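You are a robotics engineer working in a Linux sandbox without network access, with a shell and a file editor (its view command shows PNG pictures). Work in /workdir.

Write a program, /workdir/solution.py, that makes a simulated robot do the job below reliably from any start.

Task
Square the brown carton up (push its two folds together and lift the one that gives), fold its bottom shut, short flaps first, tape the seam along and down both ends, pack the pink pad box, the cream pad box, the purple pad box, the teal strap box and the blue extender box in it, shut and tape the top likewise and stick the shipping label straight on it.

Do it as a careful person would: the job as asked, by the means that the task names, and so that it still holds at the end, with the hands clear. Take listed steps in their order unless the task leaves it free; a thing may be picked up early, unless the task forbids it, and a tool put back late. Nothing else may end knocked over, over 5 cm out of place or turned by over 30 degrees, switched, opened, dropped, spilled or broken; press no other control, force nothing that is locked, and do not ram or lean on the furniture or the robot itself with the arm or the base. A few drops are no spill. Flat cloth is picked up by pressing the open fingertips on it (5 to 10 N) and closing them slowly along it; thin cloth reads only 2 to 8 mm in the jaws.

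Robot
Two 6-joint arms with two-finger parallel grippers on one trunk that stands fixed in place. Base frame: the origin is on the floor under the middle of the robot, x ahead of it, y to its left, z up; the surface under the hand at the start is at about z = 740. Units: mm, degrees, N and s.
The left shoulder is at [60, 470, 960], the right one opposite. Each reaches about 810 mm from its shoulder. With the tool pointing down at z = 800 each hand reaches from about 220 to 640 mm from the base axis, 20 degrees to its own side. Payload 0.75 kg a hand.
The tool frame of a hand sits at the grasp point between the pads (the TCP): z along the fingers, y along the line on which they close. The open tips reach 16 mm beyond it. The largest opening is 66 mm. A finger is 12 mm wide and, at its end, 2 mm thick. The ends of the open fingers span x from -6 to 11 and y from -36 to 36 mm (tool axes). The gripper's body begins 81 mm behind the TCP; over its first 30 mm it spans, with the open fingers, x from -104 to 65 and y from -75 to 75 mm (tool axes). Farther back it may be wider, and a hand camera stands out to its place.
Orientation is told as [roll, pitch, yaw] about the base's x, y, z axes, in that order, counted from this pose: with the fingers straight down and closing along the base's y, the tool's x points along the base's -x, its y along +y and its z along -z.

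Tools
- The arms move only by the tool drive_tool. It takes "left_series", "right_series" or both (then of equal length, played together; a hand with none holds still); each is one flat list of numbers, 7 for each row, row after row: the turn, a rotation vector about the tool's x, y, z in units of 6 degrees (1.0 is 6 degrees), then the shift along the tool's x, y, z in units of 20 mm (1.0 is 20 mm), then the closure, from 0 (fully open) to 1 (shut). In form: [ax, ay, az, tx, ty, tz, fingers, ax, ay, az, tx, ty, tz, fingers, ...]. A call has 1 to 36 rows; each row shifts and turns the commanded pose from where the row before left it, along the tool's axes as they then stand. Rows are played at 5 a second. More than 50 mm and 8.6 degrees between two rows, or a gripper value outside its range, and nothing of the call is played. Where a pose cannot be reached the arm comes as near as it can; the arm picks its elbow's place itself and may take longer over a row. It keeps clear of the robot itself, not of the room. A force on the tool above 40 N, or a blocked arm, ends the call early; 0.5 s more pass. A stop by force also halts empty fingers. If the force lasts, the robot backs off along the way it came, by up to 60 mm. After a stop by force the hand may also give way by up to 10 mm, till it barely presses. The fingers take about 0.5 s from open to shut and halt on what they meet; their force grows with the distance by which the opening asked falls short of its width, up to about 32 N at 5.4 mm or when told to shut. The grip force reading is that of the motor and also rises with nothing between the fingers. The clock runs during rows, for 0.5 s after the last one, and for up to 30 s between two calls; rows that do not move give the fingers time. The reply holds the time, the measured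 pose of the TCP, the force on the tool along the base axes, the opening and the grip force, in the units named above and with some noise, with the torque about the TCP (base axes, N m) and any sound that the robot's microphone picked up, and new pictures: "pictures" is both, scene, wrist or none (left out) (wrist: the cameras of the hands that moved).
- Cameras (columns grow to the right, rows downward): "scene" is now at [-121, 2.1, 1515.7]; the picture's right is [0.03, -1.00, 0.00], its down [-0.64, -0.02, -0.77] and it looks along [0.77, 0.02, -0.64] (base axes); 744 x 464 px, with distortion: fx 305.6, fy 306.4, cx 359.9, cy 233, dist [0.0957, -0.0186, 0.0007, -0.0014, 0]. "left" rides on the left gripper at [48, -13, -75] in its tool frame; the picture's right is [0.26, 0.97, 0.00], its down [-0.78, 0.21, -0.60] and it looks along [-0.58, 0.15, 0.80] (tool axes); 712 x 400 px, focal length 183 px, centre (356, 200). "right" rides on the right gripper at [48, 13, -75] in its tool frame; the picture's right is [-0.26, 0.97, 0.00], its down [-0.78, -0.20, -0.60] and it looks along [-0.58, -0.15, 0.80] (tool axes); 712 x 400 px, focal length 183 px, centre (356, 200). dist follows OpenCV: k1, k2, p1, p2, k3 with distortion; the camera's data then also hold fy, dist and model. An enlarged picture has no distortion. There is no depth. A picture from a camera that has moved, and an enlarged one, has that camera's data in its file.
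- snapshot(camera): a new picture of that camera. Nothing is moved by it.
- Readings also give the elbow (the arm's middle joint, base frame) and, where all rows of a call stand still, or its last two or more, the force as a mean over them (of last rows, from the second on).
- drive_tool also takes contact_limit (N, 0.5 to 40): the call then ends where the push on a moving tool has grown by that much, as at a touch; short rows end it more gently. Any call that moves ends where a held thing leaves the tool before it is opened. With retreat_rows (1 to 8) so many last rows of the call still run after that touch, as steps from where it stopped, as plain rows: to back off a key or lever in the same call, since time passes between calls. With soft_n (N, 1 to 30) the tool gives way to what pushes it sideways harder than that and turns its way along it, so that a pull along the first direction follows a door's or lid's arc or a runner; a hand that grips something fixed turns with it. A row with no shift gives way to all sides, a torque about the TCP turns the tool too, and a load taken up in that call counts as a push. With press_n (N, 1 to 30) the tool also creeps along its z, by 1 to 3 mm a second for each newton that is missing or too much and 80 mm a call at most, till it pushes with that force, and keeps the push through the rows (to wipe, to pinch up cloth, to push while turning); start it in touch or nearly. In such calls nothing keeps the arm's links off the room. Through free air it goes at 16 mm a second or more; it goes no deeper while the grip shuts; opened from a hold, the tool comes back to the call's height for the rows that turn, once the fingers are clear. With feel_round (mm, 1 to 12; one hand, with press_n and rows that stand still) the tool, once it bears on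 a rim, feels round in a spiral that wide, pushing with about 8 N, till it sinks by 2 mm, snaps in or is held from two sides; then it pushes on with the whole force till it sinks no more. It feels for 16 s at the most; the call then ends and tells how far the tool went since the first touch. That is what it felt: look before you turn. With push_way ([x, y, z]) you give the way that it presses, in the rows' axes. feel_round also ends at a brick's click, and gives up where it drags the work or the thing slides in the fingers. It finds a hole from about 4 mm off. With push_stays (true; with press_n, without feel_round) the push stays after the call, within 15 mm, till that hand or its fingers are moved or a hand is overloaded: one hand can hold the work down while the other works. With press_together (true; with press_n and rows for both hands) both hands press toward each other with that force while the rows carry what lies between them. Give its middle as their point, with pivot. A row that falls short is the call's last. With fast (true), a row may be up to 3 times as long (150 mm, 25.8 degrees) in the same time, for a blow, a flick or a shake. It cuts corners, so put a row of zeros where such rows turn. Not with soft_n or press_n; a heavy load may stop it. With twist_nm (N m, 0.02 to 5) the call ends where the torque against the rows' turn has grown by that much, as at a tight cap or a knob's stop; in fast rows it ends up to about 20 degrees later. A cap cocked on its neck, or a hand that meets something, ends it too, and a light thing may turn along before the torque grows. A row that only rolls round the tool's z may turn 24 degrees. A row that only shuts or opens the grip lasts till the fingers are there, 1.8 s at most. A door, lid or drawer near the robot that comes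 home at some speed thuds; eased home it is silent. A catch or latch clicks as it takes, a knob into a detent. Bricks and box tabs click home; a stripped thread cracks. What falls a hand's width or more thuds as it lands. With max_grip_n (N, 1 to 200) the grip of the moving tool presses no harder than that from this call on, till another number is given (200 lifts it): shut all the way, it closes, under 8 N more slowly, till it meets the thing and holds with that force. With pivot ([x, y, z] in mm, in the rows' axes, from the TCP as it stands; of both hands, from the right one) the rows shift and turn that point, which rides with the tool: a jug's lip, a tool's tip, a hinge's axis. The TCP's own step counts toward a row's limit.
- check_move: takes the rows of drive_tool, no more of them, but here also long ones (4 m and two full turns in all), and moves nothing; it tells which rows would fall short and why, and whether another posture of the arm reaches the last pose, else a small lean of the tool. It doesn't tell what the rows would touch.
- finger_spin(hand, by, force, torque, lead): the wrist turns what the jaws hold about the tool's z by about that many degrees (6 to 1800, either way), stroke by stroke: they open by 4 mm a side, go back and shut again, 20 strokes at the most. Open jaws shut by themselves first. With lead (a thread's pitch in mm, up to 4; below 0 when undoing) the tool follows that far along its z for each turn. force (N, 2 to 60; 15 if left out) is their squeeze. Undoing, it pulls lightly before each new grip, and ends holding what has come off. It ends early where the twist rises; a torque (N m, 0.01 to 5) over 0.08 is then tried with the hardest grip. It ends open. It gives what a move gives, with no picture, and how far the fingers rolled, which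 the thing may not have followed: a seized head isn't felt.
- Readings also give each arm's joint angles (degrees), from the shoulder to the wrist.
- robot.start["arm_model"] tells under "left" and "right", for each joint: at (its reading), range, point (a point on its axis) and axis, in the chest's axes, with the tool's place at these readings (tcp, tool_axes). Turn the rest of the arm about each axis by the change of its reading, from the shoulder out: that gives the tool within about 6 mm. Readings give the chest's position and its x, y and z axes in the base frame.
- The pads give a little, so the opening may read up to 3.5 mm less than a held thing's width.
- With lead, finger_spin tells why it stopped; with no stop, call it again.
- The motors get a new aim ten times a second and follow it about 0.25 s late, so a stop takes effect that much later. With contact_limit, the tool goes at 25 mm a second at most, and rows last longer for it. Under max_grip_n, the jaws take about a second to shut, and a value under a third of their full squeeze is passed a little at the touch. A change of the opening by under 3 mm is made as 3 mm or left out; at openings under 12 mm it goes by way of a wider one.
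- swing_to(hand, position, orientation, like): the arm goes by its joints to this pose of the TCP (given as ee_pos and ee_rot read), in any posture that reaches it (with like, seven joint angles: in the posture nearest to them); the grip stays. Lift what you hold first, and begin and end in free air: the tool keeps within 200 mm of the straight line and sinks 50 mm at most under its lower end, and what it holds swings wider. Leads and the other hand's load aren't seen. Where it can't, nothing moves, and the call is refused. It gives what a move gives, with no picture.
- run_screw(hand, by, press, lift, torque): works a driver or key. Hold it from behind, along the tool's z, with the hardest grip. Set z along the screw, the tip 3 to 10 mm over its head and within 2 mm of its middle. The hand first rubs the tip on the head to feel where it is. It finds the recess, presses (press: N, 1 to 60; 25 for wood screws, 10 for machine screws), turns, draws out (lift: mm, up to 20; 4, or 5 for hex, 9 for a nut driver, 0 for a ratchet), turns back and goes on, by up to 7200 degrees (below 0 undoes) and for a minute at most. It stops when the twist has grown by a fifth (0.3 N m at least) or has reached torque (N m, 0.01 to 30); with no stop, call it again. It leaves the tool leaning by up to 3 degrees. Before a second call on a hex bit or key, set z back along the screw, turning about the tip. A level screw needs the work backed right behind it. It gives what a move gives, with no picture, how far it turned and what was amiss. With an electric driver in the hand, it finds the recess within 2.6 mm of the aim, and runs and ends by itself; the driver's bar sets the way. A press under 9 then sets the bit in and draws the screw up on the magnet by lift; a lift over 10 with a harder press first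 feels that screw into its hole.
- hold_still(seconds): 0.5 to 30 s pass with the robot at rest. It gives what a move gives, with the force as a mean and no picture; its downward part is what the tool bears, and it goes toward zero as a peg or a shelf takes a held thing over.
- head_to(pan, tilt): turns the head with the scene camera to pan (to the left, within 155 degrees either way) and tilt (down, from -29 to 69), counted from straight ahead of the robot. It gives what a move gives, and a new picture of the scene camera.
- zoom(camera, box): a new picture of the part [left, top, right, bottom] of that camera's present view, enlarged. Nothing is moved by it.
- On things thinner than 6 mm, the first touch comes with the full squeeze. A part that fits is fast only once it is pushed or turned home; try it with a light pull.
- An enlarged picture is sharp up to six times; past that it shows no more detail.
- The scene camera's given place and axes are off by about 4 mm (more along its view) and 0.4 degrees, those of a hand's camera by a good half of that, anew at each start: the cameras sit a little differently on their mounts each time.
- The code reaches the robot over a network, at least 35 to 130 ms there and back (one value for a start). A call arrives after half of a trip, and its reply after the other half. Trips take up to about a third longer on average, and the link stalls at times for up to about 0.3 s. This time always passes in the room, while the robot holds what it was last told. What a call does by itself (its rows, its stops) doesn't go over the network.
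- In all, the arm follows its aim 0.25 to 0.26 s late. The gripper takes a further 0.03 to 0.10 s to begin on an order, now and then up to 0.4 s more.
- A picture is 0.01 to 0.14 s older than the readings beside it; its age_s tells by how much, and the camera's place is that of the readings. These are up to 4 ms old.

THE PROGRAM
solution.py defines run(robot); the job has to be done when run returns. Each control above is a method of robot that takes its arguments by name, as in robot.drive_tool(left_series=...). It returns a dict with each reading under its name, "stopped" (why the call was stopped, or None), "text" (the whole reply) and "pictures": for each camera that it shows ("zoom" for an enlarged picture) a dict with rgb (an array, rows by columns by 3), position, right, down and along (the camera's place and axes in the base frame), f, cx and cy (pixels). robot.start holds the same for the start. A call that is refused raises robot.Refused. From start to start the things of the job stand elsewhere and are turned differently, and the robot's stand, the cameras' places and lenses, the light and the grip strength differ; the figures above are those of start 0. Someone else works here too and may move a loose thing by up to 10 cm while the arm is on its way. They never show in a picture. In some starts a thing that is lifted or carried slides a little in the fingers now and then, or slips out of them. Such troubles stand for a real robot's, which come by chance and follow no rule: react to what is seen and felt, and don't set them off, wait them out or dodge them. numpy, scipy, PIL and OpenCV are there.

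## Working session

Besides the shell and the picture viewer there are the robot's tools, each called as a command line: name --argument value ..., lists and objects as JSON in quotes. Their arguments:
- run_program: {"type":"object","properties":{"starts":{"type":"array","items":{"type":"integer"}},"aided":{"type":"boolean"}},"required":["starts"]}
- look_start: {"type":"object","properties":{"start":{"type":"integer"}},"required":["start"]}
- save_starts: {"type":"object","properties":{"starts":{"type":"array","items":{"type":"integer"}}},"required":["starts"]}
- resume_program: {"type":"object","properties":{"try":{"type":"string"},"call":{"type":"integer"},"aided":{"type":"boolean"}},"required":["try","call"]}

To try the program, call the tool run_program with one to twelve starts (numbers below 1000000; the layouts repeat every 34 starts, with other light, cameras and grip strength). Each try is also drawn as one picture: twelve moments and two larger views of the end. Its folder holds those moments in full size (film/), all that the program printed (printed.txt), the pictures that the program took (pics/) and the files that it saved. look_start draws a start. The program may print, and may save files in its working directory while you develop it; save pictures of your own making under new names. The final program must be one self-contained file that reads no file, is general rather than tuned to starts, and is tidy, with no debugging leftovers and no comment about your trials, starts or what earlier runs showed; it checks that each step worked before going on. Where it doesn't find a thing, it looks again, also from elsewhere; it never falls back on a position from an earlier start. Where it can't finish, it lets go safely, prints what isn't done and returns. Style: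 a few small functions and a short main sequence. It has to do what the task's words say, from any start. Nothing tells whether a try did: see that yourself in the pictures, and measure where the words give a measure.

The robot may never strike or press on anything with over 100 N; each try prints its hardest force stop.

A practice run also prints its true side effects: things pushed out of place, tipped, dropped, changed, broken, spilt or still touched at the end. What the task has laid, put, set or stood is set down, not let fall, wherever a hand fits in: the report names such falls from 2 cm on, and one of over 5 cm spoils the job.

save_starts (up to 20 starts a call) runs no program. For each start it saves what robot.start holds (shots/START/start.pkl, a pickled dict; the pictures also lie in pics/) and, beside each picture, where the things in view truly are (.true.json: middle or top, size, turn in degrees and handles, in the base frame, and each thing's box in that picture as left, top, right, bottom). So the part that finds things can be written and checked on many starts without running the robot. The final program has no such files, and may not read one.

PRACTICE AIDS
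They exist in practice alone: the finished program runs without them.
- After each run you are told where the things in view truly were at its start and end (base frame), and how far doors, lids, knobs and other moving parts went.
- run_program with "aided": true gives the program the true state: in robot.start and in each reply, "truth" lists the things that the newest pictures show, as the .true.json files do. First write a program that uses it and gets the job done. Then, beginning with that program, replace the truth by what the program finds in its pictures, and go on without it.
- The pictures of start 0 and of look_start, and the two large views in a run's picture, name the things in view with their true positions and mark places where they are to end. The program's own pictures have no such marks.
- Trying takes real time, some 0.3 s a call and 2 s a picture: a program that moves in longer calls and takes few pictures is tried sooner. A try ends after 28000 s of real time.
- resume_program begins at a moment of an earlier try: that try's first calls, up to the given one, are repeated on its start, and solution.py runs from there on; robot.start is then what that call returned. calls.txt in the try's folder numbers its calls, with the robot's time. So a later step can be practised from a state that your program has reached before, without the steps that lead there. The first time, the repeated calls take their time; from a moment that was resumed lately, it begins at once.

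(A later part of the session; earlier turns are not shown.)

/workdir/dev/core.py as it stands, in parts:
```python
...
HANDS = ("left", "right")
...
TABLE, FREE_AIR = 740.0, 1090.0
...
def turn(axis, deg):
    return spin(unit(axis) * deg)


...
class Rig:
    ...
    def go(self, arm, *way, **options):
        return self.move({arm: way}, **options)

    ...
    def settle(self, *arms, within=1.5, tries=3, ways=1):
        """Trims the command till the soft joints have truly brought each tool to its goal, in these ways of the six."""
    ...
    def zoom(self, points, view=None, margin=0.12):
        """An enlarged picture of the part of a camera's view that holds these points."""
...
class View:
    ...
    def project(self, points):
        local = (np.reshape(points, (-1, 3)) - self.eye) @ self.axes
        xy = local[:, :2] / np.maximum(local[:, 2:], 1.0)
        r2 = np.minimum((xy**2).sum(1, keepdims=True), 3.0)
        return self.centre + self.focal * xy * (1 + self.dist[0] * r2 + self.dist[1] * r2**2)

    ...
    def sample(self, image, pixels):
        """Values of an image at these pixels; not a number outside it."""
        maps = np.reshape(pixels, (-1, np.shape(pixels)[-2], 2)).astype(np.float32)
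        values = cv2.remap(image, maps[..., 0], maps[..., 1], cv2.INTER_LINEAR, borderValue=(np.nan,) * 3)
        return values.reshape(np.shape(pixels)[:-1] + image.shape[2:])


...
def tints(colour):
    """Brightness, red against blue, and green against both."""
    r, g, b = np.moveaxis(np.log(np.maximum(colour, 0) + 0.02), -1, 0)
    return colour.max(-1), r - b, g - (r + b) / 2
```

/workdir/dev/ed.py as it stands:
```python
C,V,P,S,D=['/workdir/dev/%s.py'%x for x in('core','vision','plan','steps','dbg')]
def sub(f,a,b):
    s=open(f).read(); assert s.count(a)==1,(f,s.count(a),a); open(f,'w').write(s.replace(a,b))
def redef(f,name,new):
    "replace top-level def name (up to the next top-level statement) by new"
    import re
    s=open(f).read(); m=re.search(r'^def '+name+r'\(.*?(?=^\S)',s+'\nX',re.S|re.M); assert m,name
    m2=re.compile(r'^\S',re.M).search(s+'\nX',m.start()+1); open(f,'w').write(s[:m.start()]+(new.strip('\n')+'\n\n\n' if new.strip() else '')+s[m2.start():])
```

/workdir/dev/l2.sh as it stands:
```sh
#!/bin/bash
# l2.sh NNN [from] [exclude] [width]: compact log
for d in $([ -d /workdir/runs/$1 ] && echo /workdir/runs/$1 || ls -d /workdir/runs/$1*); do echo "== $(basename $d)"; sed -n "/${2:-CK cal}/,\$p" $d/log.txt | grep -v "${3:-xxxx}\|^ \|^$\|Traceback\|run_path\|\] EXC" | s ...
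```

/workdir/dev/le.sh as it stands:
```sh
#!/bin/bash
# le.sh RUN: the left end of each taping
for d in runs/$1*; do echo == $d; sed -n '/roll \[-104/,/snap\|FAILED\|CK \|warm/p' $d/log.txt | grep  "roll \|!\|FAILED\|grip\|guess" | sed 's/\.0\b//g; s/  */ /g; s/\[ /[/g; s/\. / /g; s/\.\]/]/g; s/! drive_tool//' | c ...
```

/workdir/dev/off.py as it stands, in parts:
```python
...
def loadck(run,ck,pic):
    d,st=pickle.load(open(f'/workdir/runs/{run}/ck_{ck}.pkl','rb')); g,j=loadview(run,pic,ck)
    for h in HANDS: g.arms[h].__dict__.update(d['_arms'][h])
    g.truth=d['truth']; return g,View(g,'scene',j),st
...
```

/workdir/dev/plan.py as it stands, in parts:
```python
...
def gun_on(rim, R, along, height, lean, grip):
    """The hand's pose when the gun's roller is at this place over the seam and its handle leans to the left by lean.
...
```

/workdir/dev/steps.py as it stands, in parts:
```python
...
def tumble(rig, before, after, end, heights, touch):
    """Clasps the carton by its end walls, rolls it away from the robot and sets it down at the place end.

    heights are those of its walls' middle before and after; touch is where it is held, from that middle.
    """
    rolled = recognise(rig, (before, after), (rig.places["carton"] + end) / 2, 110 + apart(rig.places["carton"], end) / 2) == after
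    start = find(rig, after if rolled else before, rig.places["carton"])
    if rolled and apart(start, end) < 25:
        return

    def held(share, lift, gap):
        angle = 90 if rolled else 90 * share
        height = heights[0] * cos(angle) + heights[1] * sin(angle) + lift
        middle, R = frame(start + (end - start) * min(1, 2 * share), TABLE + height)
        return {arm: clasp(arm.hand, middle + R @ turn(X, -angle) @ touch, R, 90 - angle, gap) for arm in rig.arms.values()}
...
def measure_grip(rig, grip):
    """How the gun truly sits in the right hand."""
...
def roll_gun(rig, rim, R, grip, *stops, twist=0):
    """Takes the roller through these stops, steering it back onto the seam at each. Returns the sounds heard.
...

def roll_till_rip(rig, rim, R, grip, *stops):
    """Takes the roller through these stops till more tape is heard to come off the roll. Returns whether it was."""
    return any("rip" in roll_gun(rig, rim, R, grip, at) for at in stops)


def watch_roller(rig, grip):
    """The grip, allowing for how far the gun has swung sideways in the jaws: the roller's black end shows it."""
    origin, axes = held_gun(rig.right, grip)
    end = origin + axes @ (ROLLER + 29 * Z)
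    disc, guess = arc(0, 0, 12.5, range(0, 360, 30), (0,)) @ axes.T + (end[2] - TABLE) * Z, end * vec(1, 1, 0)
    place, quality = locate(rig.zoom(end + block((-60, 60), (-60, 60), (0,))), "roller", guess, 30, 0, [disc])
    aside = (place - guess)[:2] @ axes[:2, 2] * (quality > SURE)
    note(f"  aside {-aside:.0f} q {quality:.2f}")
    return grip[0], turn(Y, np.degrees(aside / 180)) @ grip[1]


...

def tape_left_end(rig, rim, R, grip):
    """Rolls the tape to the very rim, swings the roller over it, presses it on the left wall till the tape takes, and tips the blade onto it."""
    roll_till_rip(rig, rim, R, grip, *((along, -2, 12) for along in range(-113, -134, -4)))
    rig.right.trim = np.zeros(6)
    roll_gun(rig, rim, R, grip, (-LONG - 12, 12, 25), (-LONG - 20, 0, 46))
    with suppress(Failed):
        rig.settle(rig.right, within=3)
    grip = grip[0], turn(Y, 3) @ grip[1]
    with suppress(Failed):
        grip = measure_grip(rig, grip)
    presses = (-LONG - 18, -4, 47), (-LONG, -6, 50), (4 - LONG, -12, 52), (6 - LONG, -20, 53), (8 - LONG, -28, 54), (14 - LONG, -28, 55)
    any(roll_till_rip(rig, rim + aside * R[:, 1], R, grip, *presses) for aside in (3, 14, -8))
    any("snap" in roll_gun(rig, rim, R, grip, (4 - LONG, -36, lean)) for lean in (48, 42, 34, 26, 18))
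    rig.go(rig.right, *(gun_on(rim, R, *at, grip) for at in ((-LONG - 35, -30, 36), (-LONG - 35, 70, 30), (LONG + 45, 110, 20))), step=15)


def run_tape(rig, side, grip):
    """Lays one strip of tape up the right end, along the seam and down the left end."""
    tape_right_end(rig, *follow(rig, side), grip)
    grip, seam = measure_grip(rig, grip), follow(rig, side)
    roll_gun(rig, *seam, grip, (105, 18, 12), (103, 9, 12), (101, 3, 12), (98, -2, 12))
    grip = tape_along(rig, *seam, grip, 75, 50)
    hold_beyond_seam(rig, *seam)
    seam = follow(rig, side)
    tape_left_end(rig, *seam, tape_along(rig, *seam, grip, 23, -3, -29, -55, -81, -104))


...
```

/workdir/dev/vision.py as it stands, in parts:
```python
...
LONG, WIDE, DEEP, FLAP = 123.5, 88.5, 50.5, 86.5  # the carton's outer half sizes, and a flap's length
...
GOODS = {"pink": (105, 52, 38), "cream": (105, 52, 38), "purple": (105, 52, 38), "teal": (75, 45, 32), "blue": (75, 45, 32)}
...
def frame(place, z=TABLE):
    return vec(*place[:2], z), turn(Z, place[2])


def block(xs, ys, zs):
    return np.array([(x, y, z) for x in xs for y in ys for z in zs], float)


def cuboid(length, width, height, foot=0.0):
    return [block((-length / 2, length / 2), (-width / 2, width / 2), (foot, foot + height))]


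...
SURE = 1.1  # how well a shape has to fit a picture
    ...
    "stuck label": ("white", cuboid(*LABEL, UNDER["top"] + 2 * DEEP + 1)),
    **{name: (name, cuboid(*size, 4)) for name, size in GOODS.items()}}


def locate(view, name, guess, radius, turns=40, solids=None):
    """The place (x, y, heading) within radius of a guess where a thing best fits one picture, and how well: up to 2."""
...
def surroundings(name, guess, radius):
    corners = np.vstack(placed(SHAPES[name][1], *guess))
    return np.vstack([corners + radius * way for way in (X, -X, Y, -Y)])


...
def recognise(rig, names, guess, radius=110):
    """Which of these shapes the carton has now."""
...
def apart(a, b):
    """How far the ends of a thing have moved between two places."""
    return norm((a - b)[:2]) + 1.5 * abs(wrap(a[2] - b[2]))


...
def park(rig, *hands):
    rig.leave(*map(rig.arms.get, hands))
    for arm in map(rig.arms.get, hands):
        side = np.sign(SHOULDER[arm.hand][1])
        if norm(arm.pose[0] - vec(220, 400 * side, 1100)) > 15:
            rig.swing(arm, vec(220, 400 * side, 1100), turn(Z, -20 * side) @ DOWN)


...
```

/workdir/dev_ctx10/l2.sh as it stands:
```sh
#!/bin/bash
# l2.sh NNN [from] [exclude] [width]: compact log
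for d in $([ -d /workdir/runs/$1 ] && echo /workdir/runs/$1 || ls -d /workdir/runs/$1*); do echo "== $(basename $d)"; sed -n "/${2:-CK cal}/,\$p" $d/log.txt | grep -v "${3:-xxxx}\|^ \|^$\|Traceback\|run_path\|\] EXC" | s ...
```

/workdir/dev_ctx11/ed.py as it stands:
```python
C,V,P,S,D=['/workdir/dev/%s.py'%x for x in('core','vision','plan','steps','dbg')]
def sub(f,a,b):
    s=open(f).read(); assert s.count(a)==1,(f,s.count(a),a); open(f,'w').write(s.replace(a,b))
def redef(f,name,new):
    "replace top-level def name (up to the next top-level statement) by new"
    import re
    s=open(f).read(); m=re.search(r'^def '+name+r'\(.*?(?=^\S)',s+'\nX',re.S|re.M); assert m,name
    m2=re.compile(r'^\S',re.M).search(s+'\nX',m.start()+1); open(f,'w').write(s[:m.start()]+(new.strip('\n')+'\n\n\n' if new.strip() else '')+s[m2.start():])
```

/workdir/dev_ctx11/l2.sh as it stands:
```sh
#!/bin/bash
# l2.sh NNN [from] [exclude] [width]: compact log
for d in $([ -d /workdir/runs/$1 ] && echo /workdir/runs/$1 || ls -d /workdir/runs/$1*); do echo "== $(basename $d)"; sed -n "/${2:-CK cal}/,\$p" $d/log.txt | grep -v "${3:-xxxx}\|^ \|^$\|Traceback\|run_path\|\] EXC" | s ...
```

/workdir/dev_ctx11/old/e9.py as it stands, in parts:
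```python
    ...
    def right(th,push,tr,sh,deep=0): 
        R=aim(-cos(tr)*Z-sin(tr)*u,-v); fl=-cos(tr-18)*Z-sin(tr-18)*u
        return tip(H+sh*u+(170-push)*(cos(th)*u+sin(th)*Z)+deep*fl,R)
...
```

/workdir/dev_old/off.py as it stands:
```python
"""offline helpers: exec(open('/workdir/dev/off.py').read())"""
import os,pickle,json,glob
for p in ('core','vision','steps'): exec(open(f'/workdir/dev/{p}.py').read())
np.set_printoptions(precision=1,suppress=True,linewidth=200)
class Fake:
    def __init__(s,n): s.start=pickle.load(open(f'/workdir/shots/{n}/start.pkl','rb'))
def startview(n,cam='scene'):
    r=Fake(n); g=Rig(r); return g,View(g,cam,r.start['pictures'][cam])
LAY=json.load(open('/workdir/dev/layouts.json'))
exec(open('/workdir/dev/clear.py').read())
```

```bash
cd /workdir && cat > /tmp/e.py <<'EOF'
exec(open('dev/ed.py').read())
redef(S,'tape_left_end','''def tape_left_end(rig, rim, R, grip):
    """Swings the roller over the rim, presses it lightly on the left wall, first high up, then lower down, and tips the blade onto the tape."""
    rig.right.trim = np.zeros(6)
    roll_gun(rig, rim, R, grip, (-LONG - 10, 14, 25), (-LONG - 20, 2, 46))
    with suppress(Failed):
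        rig.settle(rig.right, within=3)
    grip = grip[0], turn(Y, 3) @ grip[1]
    with suppress(Failed):
        grip = measure_grip(rig, grip)
    on_wall = lambda press, height: (press - LONG, height, 50 + press / 3.5)
    for aside, presses in ((2, (-3, 1, 5, 9)), (12, (1, 7)), (-8, (1, 7)), (2, (3,))):
        roll = partial(roll_gun, rig, rim + aside * R[:, 1], R, grip)
        roll((-LONG - 18, -2, 47))
        press = next((press for press in presses if "rip" in roll(on_wall(press, -4))), None)
        if press is not None:
            break
    any("rip" in roll(on_wall((press or 1) + more, height)) for more, height in ((1, -18), (2, -26), (6, -28), (10, -22), (14, -28)))
    any("snap" in roll((4 - LONG, -34, lean)) for lean in (48, 42, 34, 26, 18))
    rig.go(rig.right, *(gun_on(rim, R, *at, grip) for at in ((-LONG - 35, -30, 36), (-LONG - 35, 70, 30), (LONG + 45, 110, 20))), step=15)
''')
s=open(S).read(); a=s.index('def roll_till_rip'); b=s.index('def watch_roller'); open(S,'w').write(s[:a]+s[b:])
sub(S,"-81, -104))","-81, -108))")
sub(S,'''    rolled = recognise(rig, (before, after), (rig.places["carton"] + end) / 2, 110 + apart(rig.places["carton"], end) / 2) == after
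''','''    rolled = recognise(rig, (before, after), (rig.places["carton"] + end) / 2, 110 + apart(rig.places["carton"], end) / 2) == after
''')
EOF
python3 /tmp/e.py; sed -i 's/roll \\\[-104/roll \\[-108/' dev/le.sh; dev/l2.sh 083_start23 "CK bottom" "roll \|heard\|aside" 200 | head -60
```

```text
== 083_start23
[325] CK bottom t=467.8 C [320, -243, 876] -70 tilt 90 back.b=90 front.b=90 left.b=90 left.wall=92 right.b=90 right.wall=92
[325] best 11 [400. -180. -75.]
[326] locate carton with its bottom shut scene [402. -208.4 -69.8] score 0.89 match 0.90
[326] locate lying taped carton scene [447.9 -193.9 -70.4] score 0.86 match 0.69
[327] locate carton with its bottom shut scene [402.3 -208.7 -69.9] score 0.89 match 0.80
[339] locate carton with its bottom shut scene [402.5 -209.5 -70. ] score 0.86 match 0.74
 0 [(1, 16), (1, 15)] 2 [(2, 21), (2, 19)] 4 [(2, 26), (5, 21)] 6 [(3, 30), (9, 26)] 8 [(3, 37), (13, 30)]
[348] down C [409, -188, 922] -74 tilt 177 back.b=90 front.b=90 left.b=90 left.wall=92 right.b=90 right.wall=92 L p[380.7 -46.8 880.8] e[-0.4 1.7 2.3] F[-13. 20. 11.] w44.4 R p[468.2 -315.8 893.5] e[4
[361] locate lying taped carton scene [403.3 -178.8 -73.2] score 0.83 match 0.63
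[361] CK lay_on_side t=522.4 C [405, -186, 915] -74 tilt 180 front.b=90 right.b=90 right.wall=92
[361] best 11 [400. -180. -75.]
[362] locate lying taped carton scene [403.3 -179.1 -73. ] score 0.83 match 0.68
[362] locate carton with its top open scene [357.1 -190.3 -74.1] score 0.82 match 0.71
[363] locate carton with its top open scene [357.5 -190.5 -74. ] score 0.82 match 0.66
[371] locate carton with its top open scene [357.5 -190.6 -74.1] score 0.80 match 0.68
 0 [(-1, 19), (1, 16)] 2 [(-1, 22), (4, 19)] 4 [(0, 26), (7, 21)] 6 [(2, 30), (10, 23)] 8 [(2, 37), (14, 27)]
[377] down C [459, -175, 916] -73 tilt 180 back.b=90 back.wall=88 front.b=90 left.b=90 left.wall=92 right.b=90 right.wall=92 L p[424.5 -32.4 831.3] e[5.4 3.7 3.3] F[-14. 22. 12.] w44.2 R p[507.6 -302.
[386] locate carton with its top open scene [410.6 -178.1 -72.2] score 0.90 match 0.76
[386] CK stand_upright t=562.9 C [457, -173, 915] -73 tilt 180 front.b=90 right.b=90 right.wall=92
[387] locate pink scene [622.4 245.9 0.9] score 0.93 match 1.00
[387] best -7 (array([622.4, 245.9, 0.9]), 20)
[387] best 18 (array([622.4, 245.9, 0.9]), 20)
[387] best 22 [335. 30. 20.]
[390] locate pink left [615.4 246.1 0.8] score 0.91 match 1.00
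[390] seen [622.4 245.9 0.9] [615.4 246.1 0.8] [617, 241, 767] yaw 1 tilt 0 [689, 510, 772] yaw None tilt None
[397] astride L p[618.1 246.3 792.4] e[0.2 0.2 1.4] F[6. -2. 5.] w66
[398] at box L p[617.5 246.8 786.8] e[-0.4 0.7 1.8] F[5. -2. 4.] w66
[405] put [337, 28, 759] yaw 20 tilt 0 OLD [689, 510, 772] yaw None tilt None C [457, -173, 915] -73 tilt 180 back.b=90 back.wall=88 front.b=90 left.wall=92 right.b=90 L p[337.8 31.6 777.3] e[0.4 0.7 
[411] locate pink scene [335.6 30.9 19.8] score 0.92 match 1.00
[414] locate pink right [336.6 31.2 20. ] score 0.94 match 1.00
[414] seen [335.6 30.9 19.8] [336.6 31.2 20. ] [337, 28, 759] yaw 20 tilt 0 OLD [689, 510, 772] yaw None tilt None
[420] astride R p[338.8 31.7 783.8] e[-0.2 -0.4 0.8] F[0. 0. 5.] w65.8
[421] at box R p[338.9 31.3 778.4] e[-0.1 -0.8 1.3] F[2. 3. 4.] w65.8
[425] locate carton with its top open scene [410.8 -178. -72.3] score 0.72 match 0.72
[429] ! drive_tool ['stopped in row 11 (right hand): the force on the tool passed its limit at 44 N 
[429] FAILED pack a move was cut short: stopped in row 11 (right hand): the force on the tool passed its limit at 44 N 
[429] where L p[218.3 400.8 1099.8] e[-1.7 0.8 -0.2] F[3. 2. 1.] w61.4 R p[458.8 -226.2 940.4] e[0. 0. 0.] F[-3. -1. -1.] w52.6
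[446] locate pink scene [335.7 29.5 21.9] score 0.93 match 1.00
[446] best 22 (array([335.7, 29.5, 21.9]), 20)
[449] locate pink right [336.7 30.1 22.2] score 0.93 match 1.00
[449] seen [335.7 29.5 21.9] [336.7 30.1 22.2] [337, 27, 759] yaw 22 tilt 0 OLD [689, 510, 772] yaw None tilt None
[455] astride R p[339. 29.9 782.1] e[-0.1 -1.1 -0.9] F[-0. 0. 5.] w66
[456] at box R p[338.9 29.5 776.8] e[-0.1 -1.5 -0.2] F[2. 3. 4.] w66
[460] locate carton with its top open scene [417.2 -173.6 -72. ] score 0.70 match 0.68
[464] ! drive_tool ['stopped in row 10 (right hand): the force on the tool passed its limit at 40 N 
[464] FAILED pack a move was cut short: stopped in row 10 (right hand): the force on the tool passed its limit at 40 N 
[464] where L p[219.2 400.6 1099.7] e[-0.8 0.6 -0.3] F[1. 1. 1.] w66 R p[463.9 -222.5 940.2] e[0. 0. 0.] F[-3. -4. -1.] w52.3
[481] locate pink scene [334.7 30.1 22.6] score 0.94 match 1.00
[481] best 21 (array([334.7, 30.1, 22.6]), 20)
[484] locate pink right [335.8 30.8 22.8] score 0.94 match 1.00
[484] seen [334.7 30.1 22.6] [335.8 30.8 22.8] [336, 27, 759] yaw 23 tilt 0 OLD [689, 510, 772] yaw None tilt None
[492] astride R p[339.3 32.4 785.4] e[1.1 0.6 2.4] F[-2. -4. 5.] w66
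[494] at box R p[336.9 32.6 777.1] e[-1.3 0.8 0. ] F[-1. -1. 3.] w66
[498] locate carton with its top open scene [420.6 -170.3 -71.5] score 0.70 match 0.68
[504] ! drive_tool ['stopped in row 11 (right hand): the force on the tool passed its limit at 43 N 
[504] FAILED pack a move was cut short: stopped in row 11 (right hand): the force on the tool passed its limit at 43 N 
[504] where L p[219.4 400.4 1099.8] e[-0.6 0.4 -0.2] F[2. 0. 1.] w66 R p[469.7 -216.7 940. ] e[0. 0. 0.] F[-4. -4. -1.] w52.3
[521] locate pink scene [334.3 29.2 23.8] score 0.93 match 1.00
[521] best 17 (array([334.3, 29.2, 23.8]), 20)
```

```bash
cd /workdir && cat dev/off.py | cut -c1-200; head -c 600 runs/083_start23/calls.txt; echo; sed -n '360,364p;385,387p' runs/083_start23/calls.txt | cut -c1-140; ls runs/083_start23/pics | grep png | tr '\n' ' ' | cut -c1-1500
```

```text
"""offline helpers: exec(open('/workdir/dev/off.py').read())"""
import os,pickle,json,glob
for p in ('core','vision','plan'): exec(open(f'/workdir/dev/{p}.py').read())
np.set_printoptions(precision=1,suppress=True,linewidth=200)
note=print
class Fake:
    def __init__(s,n): s.start=pickle.load(open(f'/workdir/shots/{n}/start.pkl','rb'))
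def startview(n,cam='scene'):
    r=Fake(n); g=Rig(r); return g,View(g,cam,r.start['pictures'][cam])
LAY=json.load(open('/workdir/dev/layouts.json')); LAY=[LAY[str(i)] for i in range(34)]
exec(open('/workdir/dev/clear.py').read())
class FakeRig:
    def __init__(s,n): s.edge=json.load(open('/workdir/dev/lay2.json'))[n]['edge']; s.places={k:np.array(v,float) for k,v in json.load(open('/workdir/dev/lay2.json'))[n]['places'].items()}

def state(g): return ''
def loadview(run,pic,ck='cal',ckrun=None):
    d=pickle.load(open(f'/workdir/runs/{ckrun or run}/ck_{ck}.pkl','rb'))[0]
    g=Rig(Fake(0)); g.scene_errors=d['scene_errors']; g.white=d['white']; g.places=d['places']; g.edge=d['edge']
    j=json.load(open(f'/workdir/runs/{run}/pics/{pic}.json')); j['rgb']=cv2.imread(f'/workdir/runs/{run}/pics/{pic}.png')[:,:,::-1].copy()
    return g,j
def draw(view,solids,name='/workdir/view/a.png'):
    im=np.ascontiguousarray(view.rgb[:,:,::-1]); im=cv2.resize(im,None,fx=2,fy=2); b,n=outline(view,solids)
    for p in view.project(b@np.vstack(solids)): cv2.circle(im,tuple(int(c) for c in np.round((p+.5)*2-.5)),1,(0,255,0),-1)
    cv2.imwrite(name,im)
def drawfit(view,name,place,out,solids=None):
    t=Target(view,SHAPES[name][0]); S=placed(solids or SHAPES[name][1],*place); im=np.ascontiguousarray(view.rgb[:,:,::-1])
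    im[t.layers[...,1]>.5]=im[t.layers[...,1]>.5]//2+(60,0,60)
    b,n=outline(view,S)
    for p in view.project(b@np.vstack(S)): cv2.circle(im,tuple(int(c) for c in np.round(p)),2,(0,0,255),-1)
    b,n,seen,k=find_edges(t,S,4); m=((view.project(b@np.vstack(S))-seen)*n).sum(1)
    for p,e in zip(view.project(b@np.vstack(S)),m): cv2.circle(im,tuple(int(c) for c in np.round(p)),2,(0,255,0) if abs(e)<2.5 else (0,255,255),-1)
    cv2.imwrite(out,im)
def loadck(run,ck,pic):
    d,st=pickle.load(open(f'/workdir/runs/{run}/ck_{ck}.pkl','rb')); g,j=loadview(run,pic,ck)
    for h in HANDS: g.arms[h].__dict__.update(d['_arms'][h])
    g.truth=d['truth']; return g,View(g,'scene',j),st
def overlay(t,S,out,scale=1.6,reach=4):
    view=t.view; im=np.ascontiguousarray(view.rgb[:,:,::-1]); im=cv2.resize(im,None,fx=scale,fy=scale); at=lambda p:tuple(int(c) for c in np.round((p+.5)*scale-.5))
    b,n=outline(view,S)
    for p in view.project(b@np.vstack(S)): cv2.circle(im,at(p),1,(255,0,0),-1)
    b,n,seen,k=find_edges(t,S,reach); m=((view.project(b@np.vstack(S))-seen)*n).sum(1)
    for p,e in zip(view.project(b@np.vstack(S)),m): cv2.circle(im,at(p),2,(0,255,0) if abs(e)<2.5 else (0,255,255),-1)
    cv2.imwrite(out,im)
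def held_gun(arm, grip):
    p, R = arm.pose
    return p - R @ grip[1].T @ grip[0], R @ grip[1].T
1 1.4 s drive_tool
2 3.0 s swing_to
3 4.6 s swing_to
4 6.0 s swing_to
5 7.2 s head_to
6 7.4 s zoom
7 7.7 s zoom
8 9.7 s swing_to
9 9.8 s snapshot
10 11.3 s swing_to
11 12.6 s swing_to
12 12.7 s snapshot
13 14.1 s swing_to
14 15.5 s swing_to
15 15.6 s snapshot
16 17.0 s swing_to
17 18.3 s swing_to
18 18.4 s snapshot
19 19.9 s drive_tool
20 21.2 s swing_to
21 22.6 s swing_to
22 24.6 s swing_to
23 24.7 s snapshot
24 26.2 s swing_to
25 27.5 s swing_to
26 27.6 s snapshot
27 28.9 s swing_to
28 30.2 s swing_to
29 30.3 s snapshot
30 31.6 s swing_to
31 32.9 s swing_to
32 33.0 s snapshot
33 34.4 s drive
360 522.4 s swing_to
361 522.5 s zoom
362 524.8 s zoom
363 525.2 s zoom
364 526.8 s swing_to
385 562.9 s swing_to
386 563.0 s zoom
387 563.3 s zoom
000_left.png 000_right.png 000_scene.png 006_scene.png 007_zoom.png 008_zoom.png 010_left.png 014_left.png 017_left.png 021_left.png 027_right.png 030_right.png 034_right.png 037_right.png 042_zoom.png 043_scene.png 044_zoom.png 045_zoom.png 046_zoom.png 047_zoom.png 048_zoom.png 049_zoom.png 050_zoom.png 051_zoom.png 052_zoom.png 053_zoom.png 054_zoom.png 059_zoom.png 068_zoom.png 076_zoom.png 104_zoom.png 121_zoom.png 122_zoom.png 124_zoom.png 139_zoom.png 150_zoom.png 152_zoom.png 167_zoom.png 168_zoom.png 169_zoom.png 179_zoom.png 201_zoom.png 219_zoom.png 220_zoom.png 228_right.png 239_scene.png 257_zoom.png 258_zoom.png 262_right.png 269_zoom.png 276_zoom.png 277_zoom.png 287_zoom.png 305_zoom.png 339_zoom.png 352_zoom.png 353_zoom.png 354_zoom.png 357_left.png 363_right.png 367_zoom.png 368_zoom.png 381_zoom.png 404_zoom.png 405_zoom.png 406_zoom.png 415_zoom.png 431_zoom.png 432_zoom.png 435_left.png 457_zoom.png 460_right.png 471_zoom.png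 477_scene.png 493_zoom.png 496_right.png 508_zoom.png 513_scene.png 529_zoom.png 532_right.png 547_zoom.png 554_scene.png 570_zoom.png 573_right.png 582_zoom.png 588_scene.png 604_zoom.png 608_right.png 618_zoom.png 623_scene.png 639_scene.png 
```

```bash
cd /workdir && cat >> dev/off.py <<'EOF'
def picof(run,call):
    """name of the picture taken by this call (full runs only)"""
    calls=[int(l.split()[0]) for l in open(f'/workdir/runs/{run}/calls.txt') if l.split()[-1] in('zoom','snapshot','head_to')]
    pics=[os.path.basename(f)[:-4] for f in sorted(glob.glob(f'/workdir/runs/{run}/pics/*.png'),key=lambda f:int(os.path.basename(f).split('_')[0])) if not os.path.basename(f).startswith('000')]
    return pics[calls.index(call)]
def ckcall(run,ck): return int(open(f'/workdir/runs/{run}/ck_{ck}.txt').read().split()[0])
EOF
cat > /tmp/a.py <<'EOF'
exec(open('/workdir/dev/off.py').read())
fs=[]
for d in sorted(glob.glob('/workdir/runs/0[78]*')):
    run=os.path.basename(d)
    if not all(os.path.exists(f'{d}/ck_{c}.txt') for c in('calibrate','stand_upright')): continue
    for ck,k in(('bottom',1),('lay_on_side',0),('stand_upright',0)):
        try: fs.append(f"{d}/pics/{picof(run,ckcall(run,ck)+k)}.png")
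        except Exception as e: print(run,ck,e); fs.append(fs[-1])
    print(run,end=' ')
ims=[cv2.resize(cv2.imread(f),(232,145)) for f in fs]
ims+= [ims[0]*0]*(-len(ims)%6)
cv2.imwrite('/workdir/view/a.png',np.vstack([np.hstack(ims[i:i+6]) for i in range(0,len(ims),6)]))
EOF
python3 /tmp/a.py
```

```text
074_start10 bottom [Errno 2] No such file or directory: '/workdir/runs/074_start10/ck_bottom.txt'Traceback (most recent call last):
  File "/tmp/a.py", line 7, in <module>
    try: fs.append(f"{d}/pics/{picof(run,ckcall(run,ck)+k)}.png")
                                         ~~~~~~^^^^^^^^
  File "<string>", line 52, in ckcall
FileNotFoundError: [Errno 2] No such file or directory: '/workdir/runs/074_start10/ck_bottom.txt'

During handling of the above exception, another exception occurred:

Traceback (most recent call last):
  File "/tmp/a.py", line 8, in <module>
    except Exception as e: print(run,ck,e); fs.append(fs[-1])
                                                      ~~^^^^
IndexError: list index out of range
```

View /workdir/view/a.png

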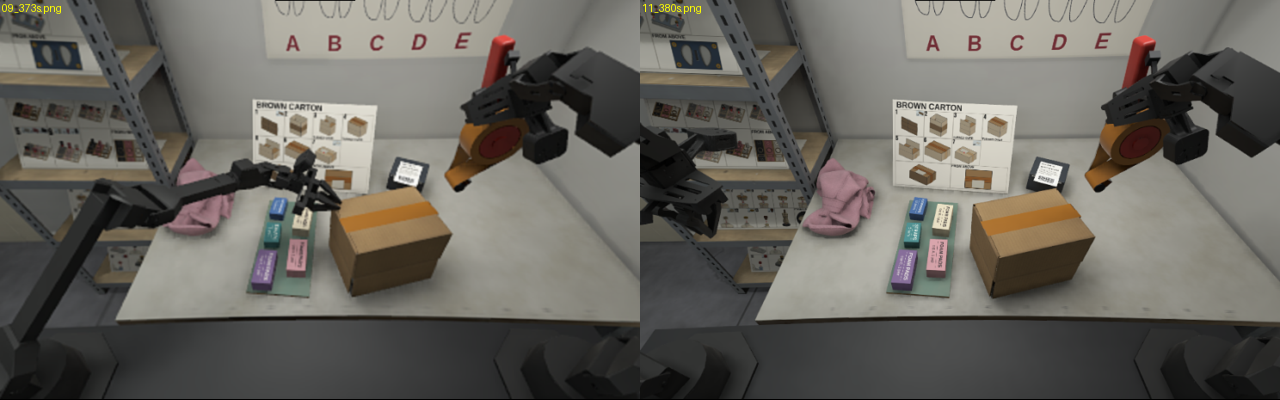

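```bash
cd /workdir && sed -i "s/for c in('calibrate','stand_upright')/for c in('calibrate','stand_upright','bottom')/" /tmp/a.py && python3 /tmp/a.py
```

```text
080_start15 080_start21 080_start3 083_start21 083_start23 
```

View /workdir/view/a.png

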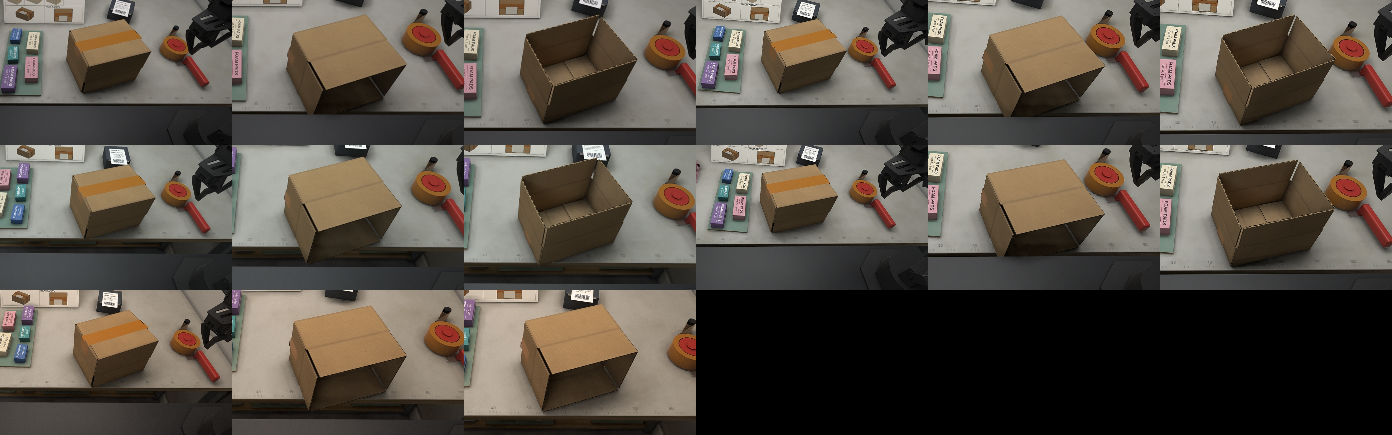

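```bash
cd /workdir && cat > /tmp/a.py <<'EOF'
exec(open('/workdir/dev/off.py').read())
note=lambda *a:0
np.set_printoptions(precision=2)
for d in sorted(glob.glob('/workdir/runs/0[78]*')):
    run=os.path.basename(d)
    if not all(os.path.exists(f'{d}/ck_{c}.txt') for c in('calibrate','stand_upright','bottom')): continue
    for ck,k in(('bottom',1),('lay_on_side',0),('stand_upright',0)):
        g,v,_=loadck(run,ck,picof(run,ckcall(run,ck)+k))
        place,q=locate(v,"carton with its top open",g.places['carton'],80)
        top,R=frame(place,TABLE+191)
        light,warm,_=tints(v.colour)
        P=v.project(top+block(range(-90,91,15),range(-60,61,10),(0,))@R.T)
        N=v.project(top+block(range(-90,91,15),(-WIDE,),range(-150,-29,15))@R.T)
        L,W=v.sample(light,P),v.sample(warm,P)
        print(run,ck,round(q,2),np.percentile(L,[10,50,90]),np.percentile(W,[10,50,90]),np.median(v.sample(light,N)).round(2))
EOF
python3 /tmp/a.py
```

```text
080_start15 bottom 1.79 [0.93 0.95 0.99] [0.46 0.48 1.22] 0.26
080_start15 lay_on_side 1.24 [0.87 0.92 0.95] [0.46 0.47 0.47] 0.17
080_start15 stand_upright 1.75 [0.28 0.36 0.56] [0.41 0.63 0.81] 0.23
080_start21 bottom 1.78 [1.   1.02 1.06] [0.46 0.48 1.21] 0.32
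080_start21 lay_on_side 1.45 [0.93 0.99 1.03] [0.45 0.46 0.47] 0.24
080_start21 stand_upright 1.57 [0.32 0.42 0.62] [0.41 0.55 0.71] 0.29
080_start3 bottom 1.73 [1.04 1.06 1.11] [0.47 0.49 1.18] 0.37
080_start3 lay_on_side 1.46 [0.99 1.05 1.08] [0.46 0.47 0.48] 0.32
080_start3 stand_upright 1.75 [0.33 0.46 0.65] [0.43 0.58 0.74] 0.36
083_start21 bottom 1.85 [1.   1.03 1.06] [0.46 0.47 1.19] 0.33
083_start21 lay_on_side 1.3 [0.94 0.98 1.01] [0.46 0.47 0.47] 0.21
083_start21 stand_upright 1.73 [0.31 0.41 0.6 ] [0.41 0.57 0.77] 0.29
083_start23 bottom 1.81 [1.09 1.12 1.17] [0.47 0.49 1.24] 0.37
083_start23 lay_on_side 1.45 [1.05 1.11 1.14] [0.46 0.48 0.49] 0.33
083_start23 stand_upright 1.66 [1.09 1.14 1.17] [0.46 0.48 0.49] 0.34
```

```bash
cd /workdir && cat > /tmp/e.py <<'EOF'
exec(open('dev/ed.py').read())
redef(V,'recognise','''def upper_face(view, place):
    """How the upper side of the carton looks."""
    top, R = frame(place, TABLE + 2 * DEEP + FLAP)
    pixels = view.project(top + block(range(-90, 91, 15), range(-60, 61, 10), (0,)) @ R.T)
    light, warm, _ = (view.sample(tint, pixels) for tint in tints(view.colour))
    return "hollow" if np.median(light) < 0.7 else "taped" if np.percentile(warm, 90) > np.median(warm) + 0.35 else "plain"


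def recognise(rig, names, guess, radius=110):
    """Which of these shapes the carton has now. Those with the same outline are told apart by their upper sides."""
    park(rig, *HANDS)
    view = rig.zoom(np.vstack([surroundings(name, guess, radius) for name in names]), margin=0)
    found = {name: locate(view, name, guess, radius) for name in names}
    alike = set(names) <= set(FACES)
    name = max(found, key=lambda name: found[name][1] + (alike and FACES[name] == upper_face(view, found[name][0])))
    if found[name][1] > SURE:
        rig.places["carton"] = found[name][0]
    return name
''')
sub(V,'''    **{name: (name, cuboid(*size, 4)) for name, size in GOODS.items()}}
''','''    **{name: (name, cuboid(*size, 4)) for name, size in GOODS.items()}}
FACES = {"carton with its bottom shut": "taped", "lying taped carton": "plain", "carton with its top open": "hollow"}
''')
EOF
python3 /tmp/e.py
for d in runs/080* runs/083*; do echo -n "$(basename $d): "; grep "CK turn_bottom_up\|CK held_\|CK blue\|CK bottom\|CK top" $d/log.txt | sed 's/.*CK \([a-z_+]*\) t=[0-9.]* C[(old)]* \[\([-0-9]*\), \([-0-9]*\), [0-9]*\] \([-0-9]*\).*/\1 \2 \3 \4 |/' | tr '\n' ' ' | cut -c1-220; echo; done; cat dev/m7.py dev/m8.py
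```

```text
080_start15: [153] CK turn_bottom_up t=214.6 C(old) None None tilt None [198] CK held_bottom t=298.1 C(old) None None tilt None [308] CK bottom t=461.5 C(old) None None tilt None [707] CK blue t=1067.1 C(old) None None tilt None [755

080_start16: 
080_start21: [135] CK turn_bottom_up t=183.4 C(old) None None tilt None [180] CK held_bottom t=265.0 C(old) None None tilt None [309] CK held_bottom t=449.1 C(old) None None tilt None [420] CK bottom t=609.1 C(old) None None tilt Non

080_start23: [139] CK turn_bottom_up t=184.5 C(old) None None tilt None [185] CK held_bottom t=266.5 C(old) None None tilt None [266] CK held_bottom t=372.1 C(old) None None tilt None [338] CK held_bottom t=458.3 C(old) None None til

080_start24: [147] CK turn_bottom_up t=196.5 C(old) None None tilt None [192] CK held_bottom t=279.5 C(old) None None tilt None [303] CK held_bottom t=455.4 C(old) None None tilt None [507] CK held_bottom t=791.7 C(old) None None til

080_start27: [202] CK turn_bottom_up t=263.7 C(old) None None tilt None [247] CK held_bottom t=346.3 C(old) None None tilt None [374] CK held_bottom t=523.6 C(old) None None tilt None [499] CK held_bottom t=700.1 C(old) None None til

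080_start3: [140] CK turn_bottom_up t=183.6 C(old) None None tilt None [185] CK held_bottom t=265.1 C(old) None None tilt None [293] CK bottom t=414.3 C(old) None None tilt None [644] CK blue t=929.5 C(old) None None tilt None [690]

080_start8: [159] CK turn_bottom_up t=204.4 C(old) None None tilt None [203] CK held_bottom t=285.1 C(old) None None tilt None [292] CK held_bottom t=387.5 C(old) None None tilt None [371] CK held_bottom t=478.4 C(old) None None til

083_start1: [142] CK turn_bottom_up t=186.3 C [326.0, -181.0, 876.0] -61.0 tilt 90 right.wall=89 [180] CK held_bottom t=257.6 C [313.0, -184.0, 876.0] -67.0 tilt 90 back.b=90 back.wall=88 front.b=90 left.b=90 left.wall=92 right.b=90

083_start21: [136] CK turn_bottom_up t=185.4 C [305.0, -227.0, 876.0] -73.0 tilt 90 back.wall=90 right.wall=90 [180] CK held_bottom t=265.9 C [296.0, -226.0, 876.0] -77.0 tilt 90 back.b=90 back.wall=89 front.b=90 left.b=90 left.wall=

083_start23: [141] CK turn_bottom_up t=185.8 C [310.0, -231.0, 876.0] -72.0 tilt 90 back.wall=90 right.wall=90 [186] CK held_bottom t=266.8 C [302.0, -231.0, 876.0] -75.0 tilt 90 back.b=90 back.wall=88 front.b=90 front.t=5 left.b=90 

083_start24: [142] CK turn_bottom_up t=194.1 C [333.0, -212.0, 876.0] -67.0 tilt 90 right.wall=90 [187] CK held_bottom t=277.3 C [323.0, -215.0, 876.0] -72.0 tilt 90 back.b=90 back.wall=88 front.b=90 front.t=4 left.b=90 left.wall=92 

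083_start27: [204] CK turn_bottom_up t=265.6 C [313.0, -223.0, 876.0] -72.0 tilt 90 back.wall=90 right.wall=90 [249] CK held_bottom t=348.2 C [302.0, -221.0, 876.0] -76.0 tilt 90 back.b=90 back.wall=89 front.b=90 left.b=90 left.wall=

083_start8: [147] CK turn_bottom_up t=188.8 C [309.0, -226.0, 876.0] -73.0 tilt 90 back.wall=90 right.wall=90 [192] CK held_bottom t=269.3 C [295.0, -226.0, 876.0] -78.0 tilt 90 back.b=90 back.wall=88 front.b=90 left.b=90 left.wall=

exec(open('/workdir/dev/off.py').read())
note=lambda *a:None
import sys
for n in eval(sys.argv[1]):
    g=FakeRig(n); g.gun_home=g.places['tape gun'].copy(); out=[]
    b=bottom_up_place(g); p=b-vec(8,0,3)
    m=[*closing_margins(g,p,187.5),*clasp_margins(g,p,(-50,DEEP+FLAP+15),(55,DEEP+FLAP))]
    g.places['tape gun']=vec(480,min(g.gun_home[1],-560),5); u=upright_place(g); q=u-vec(8,0,3)
    k=[*closing_margins(g,q,104.5),*clasp_margins(g,q,(-34,WIDE+55),(55,DEEP+37)),*gun_margins(q,108,g.gun_home),comfort("right",[in_slot(name,q,up) for name in("pink","purple") for up in(0,215)])]
    N='edge up foot gun gunq3 lhold gunfoot gunhand lflap rflap lroom lease rroom rease homefoot homehand slot'.split()
    low=lambda m:' '.join(f'{N[i]}={m[i]:.0f}' for i in np.argsort(m)[:4])
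    print(n,p,low(m),'|',q,low(k),flush=True)
exec(open('/workdir/dev/off.py').read())
import sys
for TIPPED in eval(sys.argv[1]):
 print('TIPPED',TIPPED,'cells: flipped q4 max / q5 min / q3 at left / left hold q3;  y=-170,-200,-230,-260')
 for height in (187.5,104.5):
  for yaw in (-66,-72,-78):
    for x in (360,):
        s=''
        for y in (-170,-200,-230,-260):
            rim,R=frame(vec(x,y,yaw),TABLE+height); st=stroke(rim,R,GUN_HUNG)
            q=[inverse('right',*p,True) for p in st]
            s+=f" | {max(a[3]%360 for a in q[:3]):4.0f} {min(a[4] for a in q):4.0f} {q[-2][2]:3.0f} L{inverse('left',*beyond_seam(rim,R)[:2])[2]:3.0f}"
        print(int(height),yaw,s)
```

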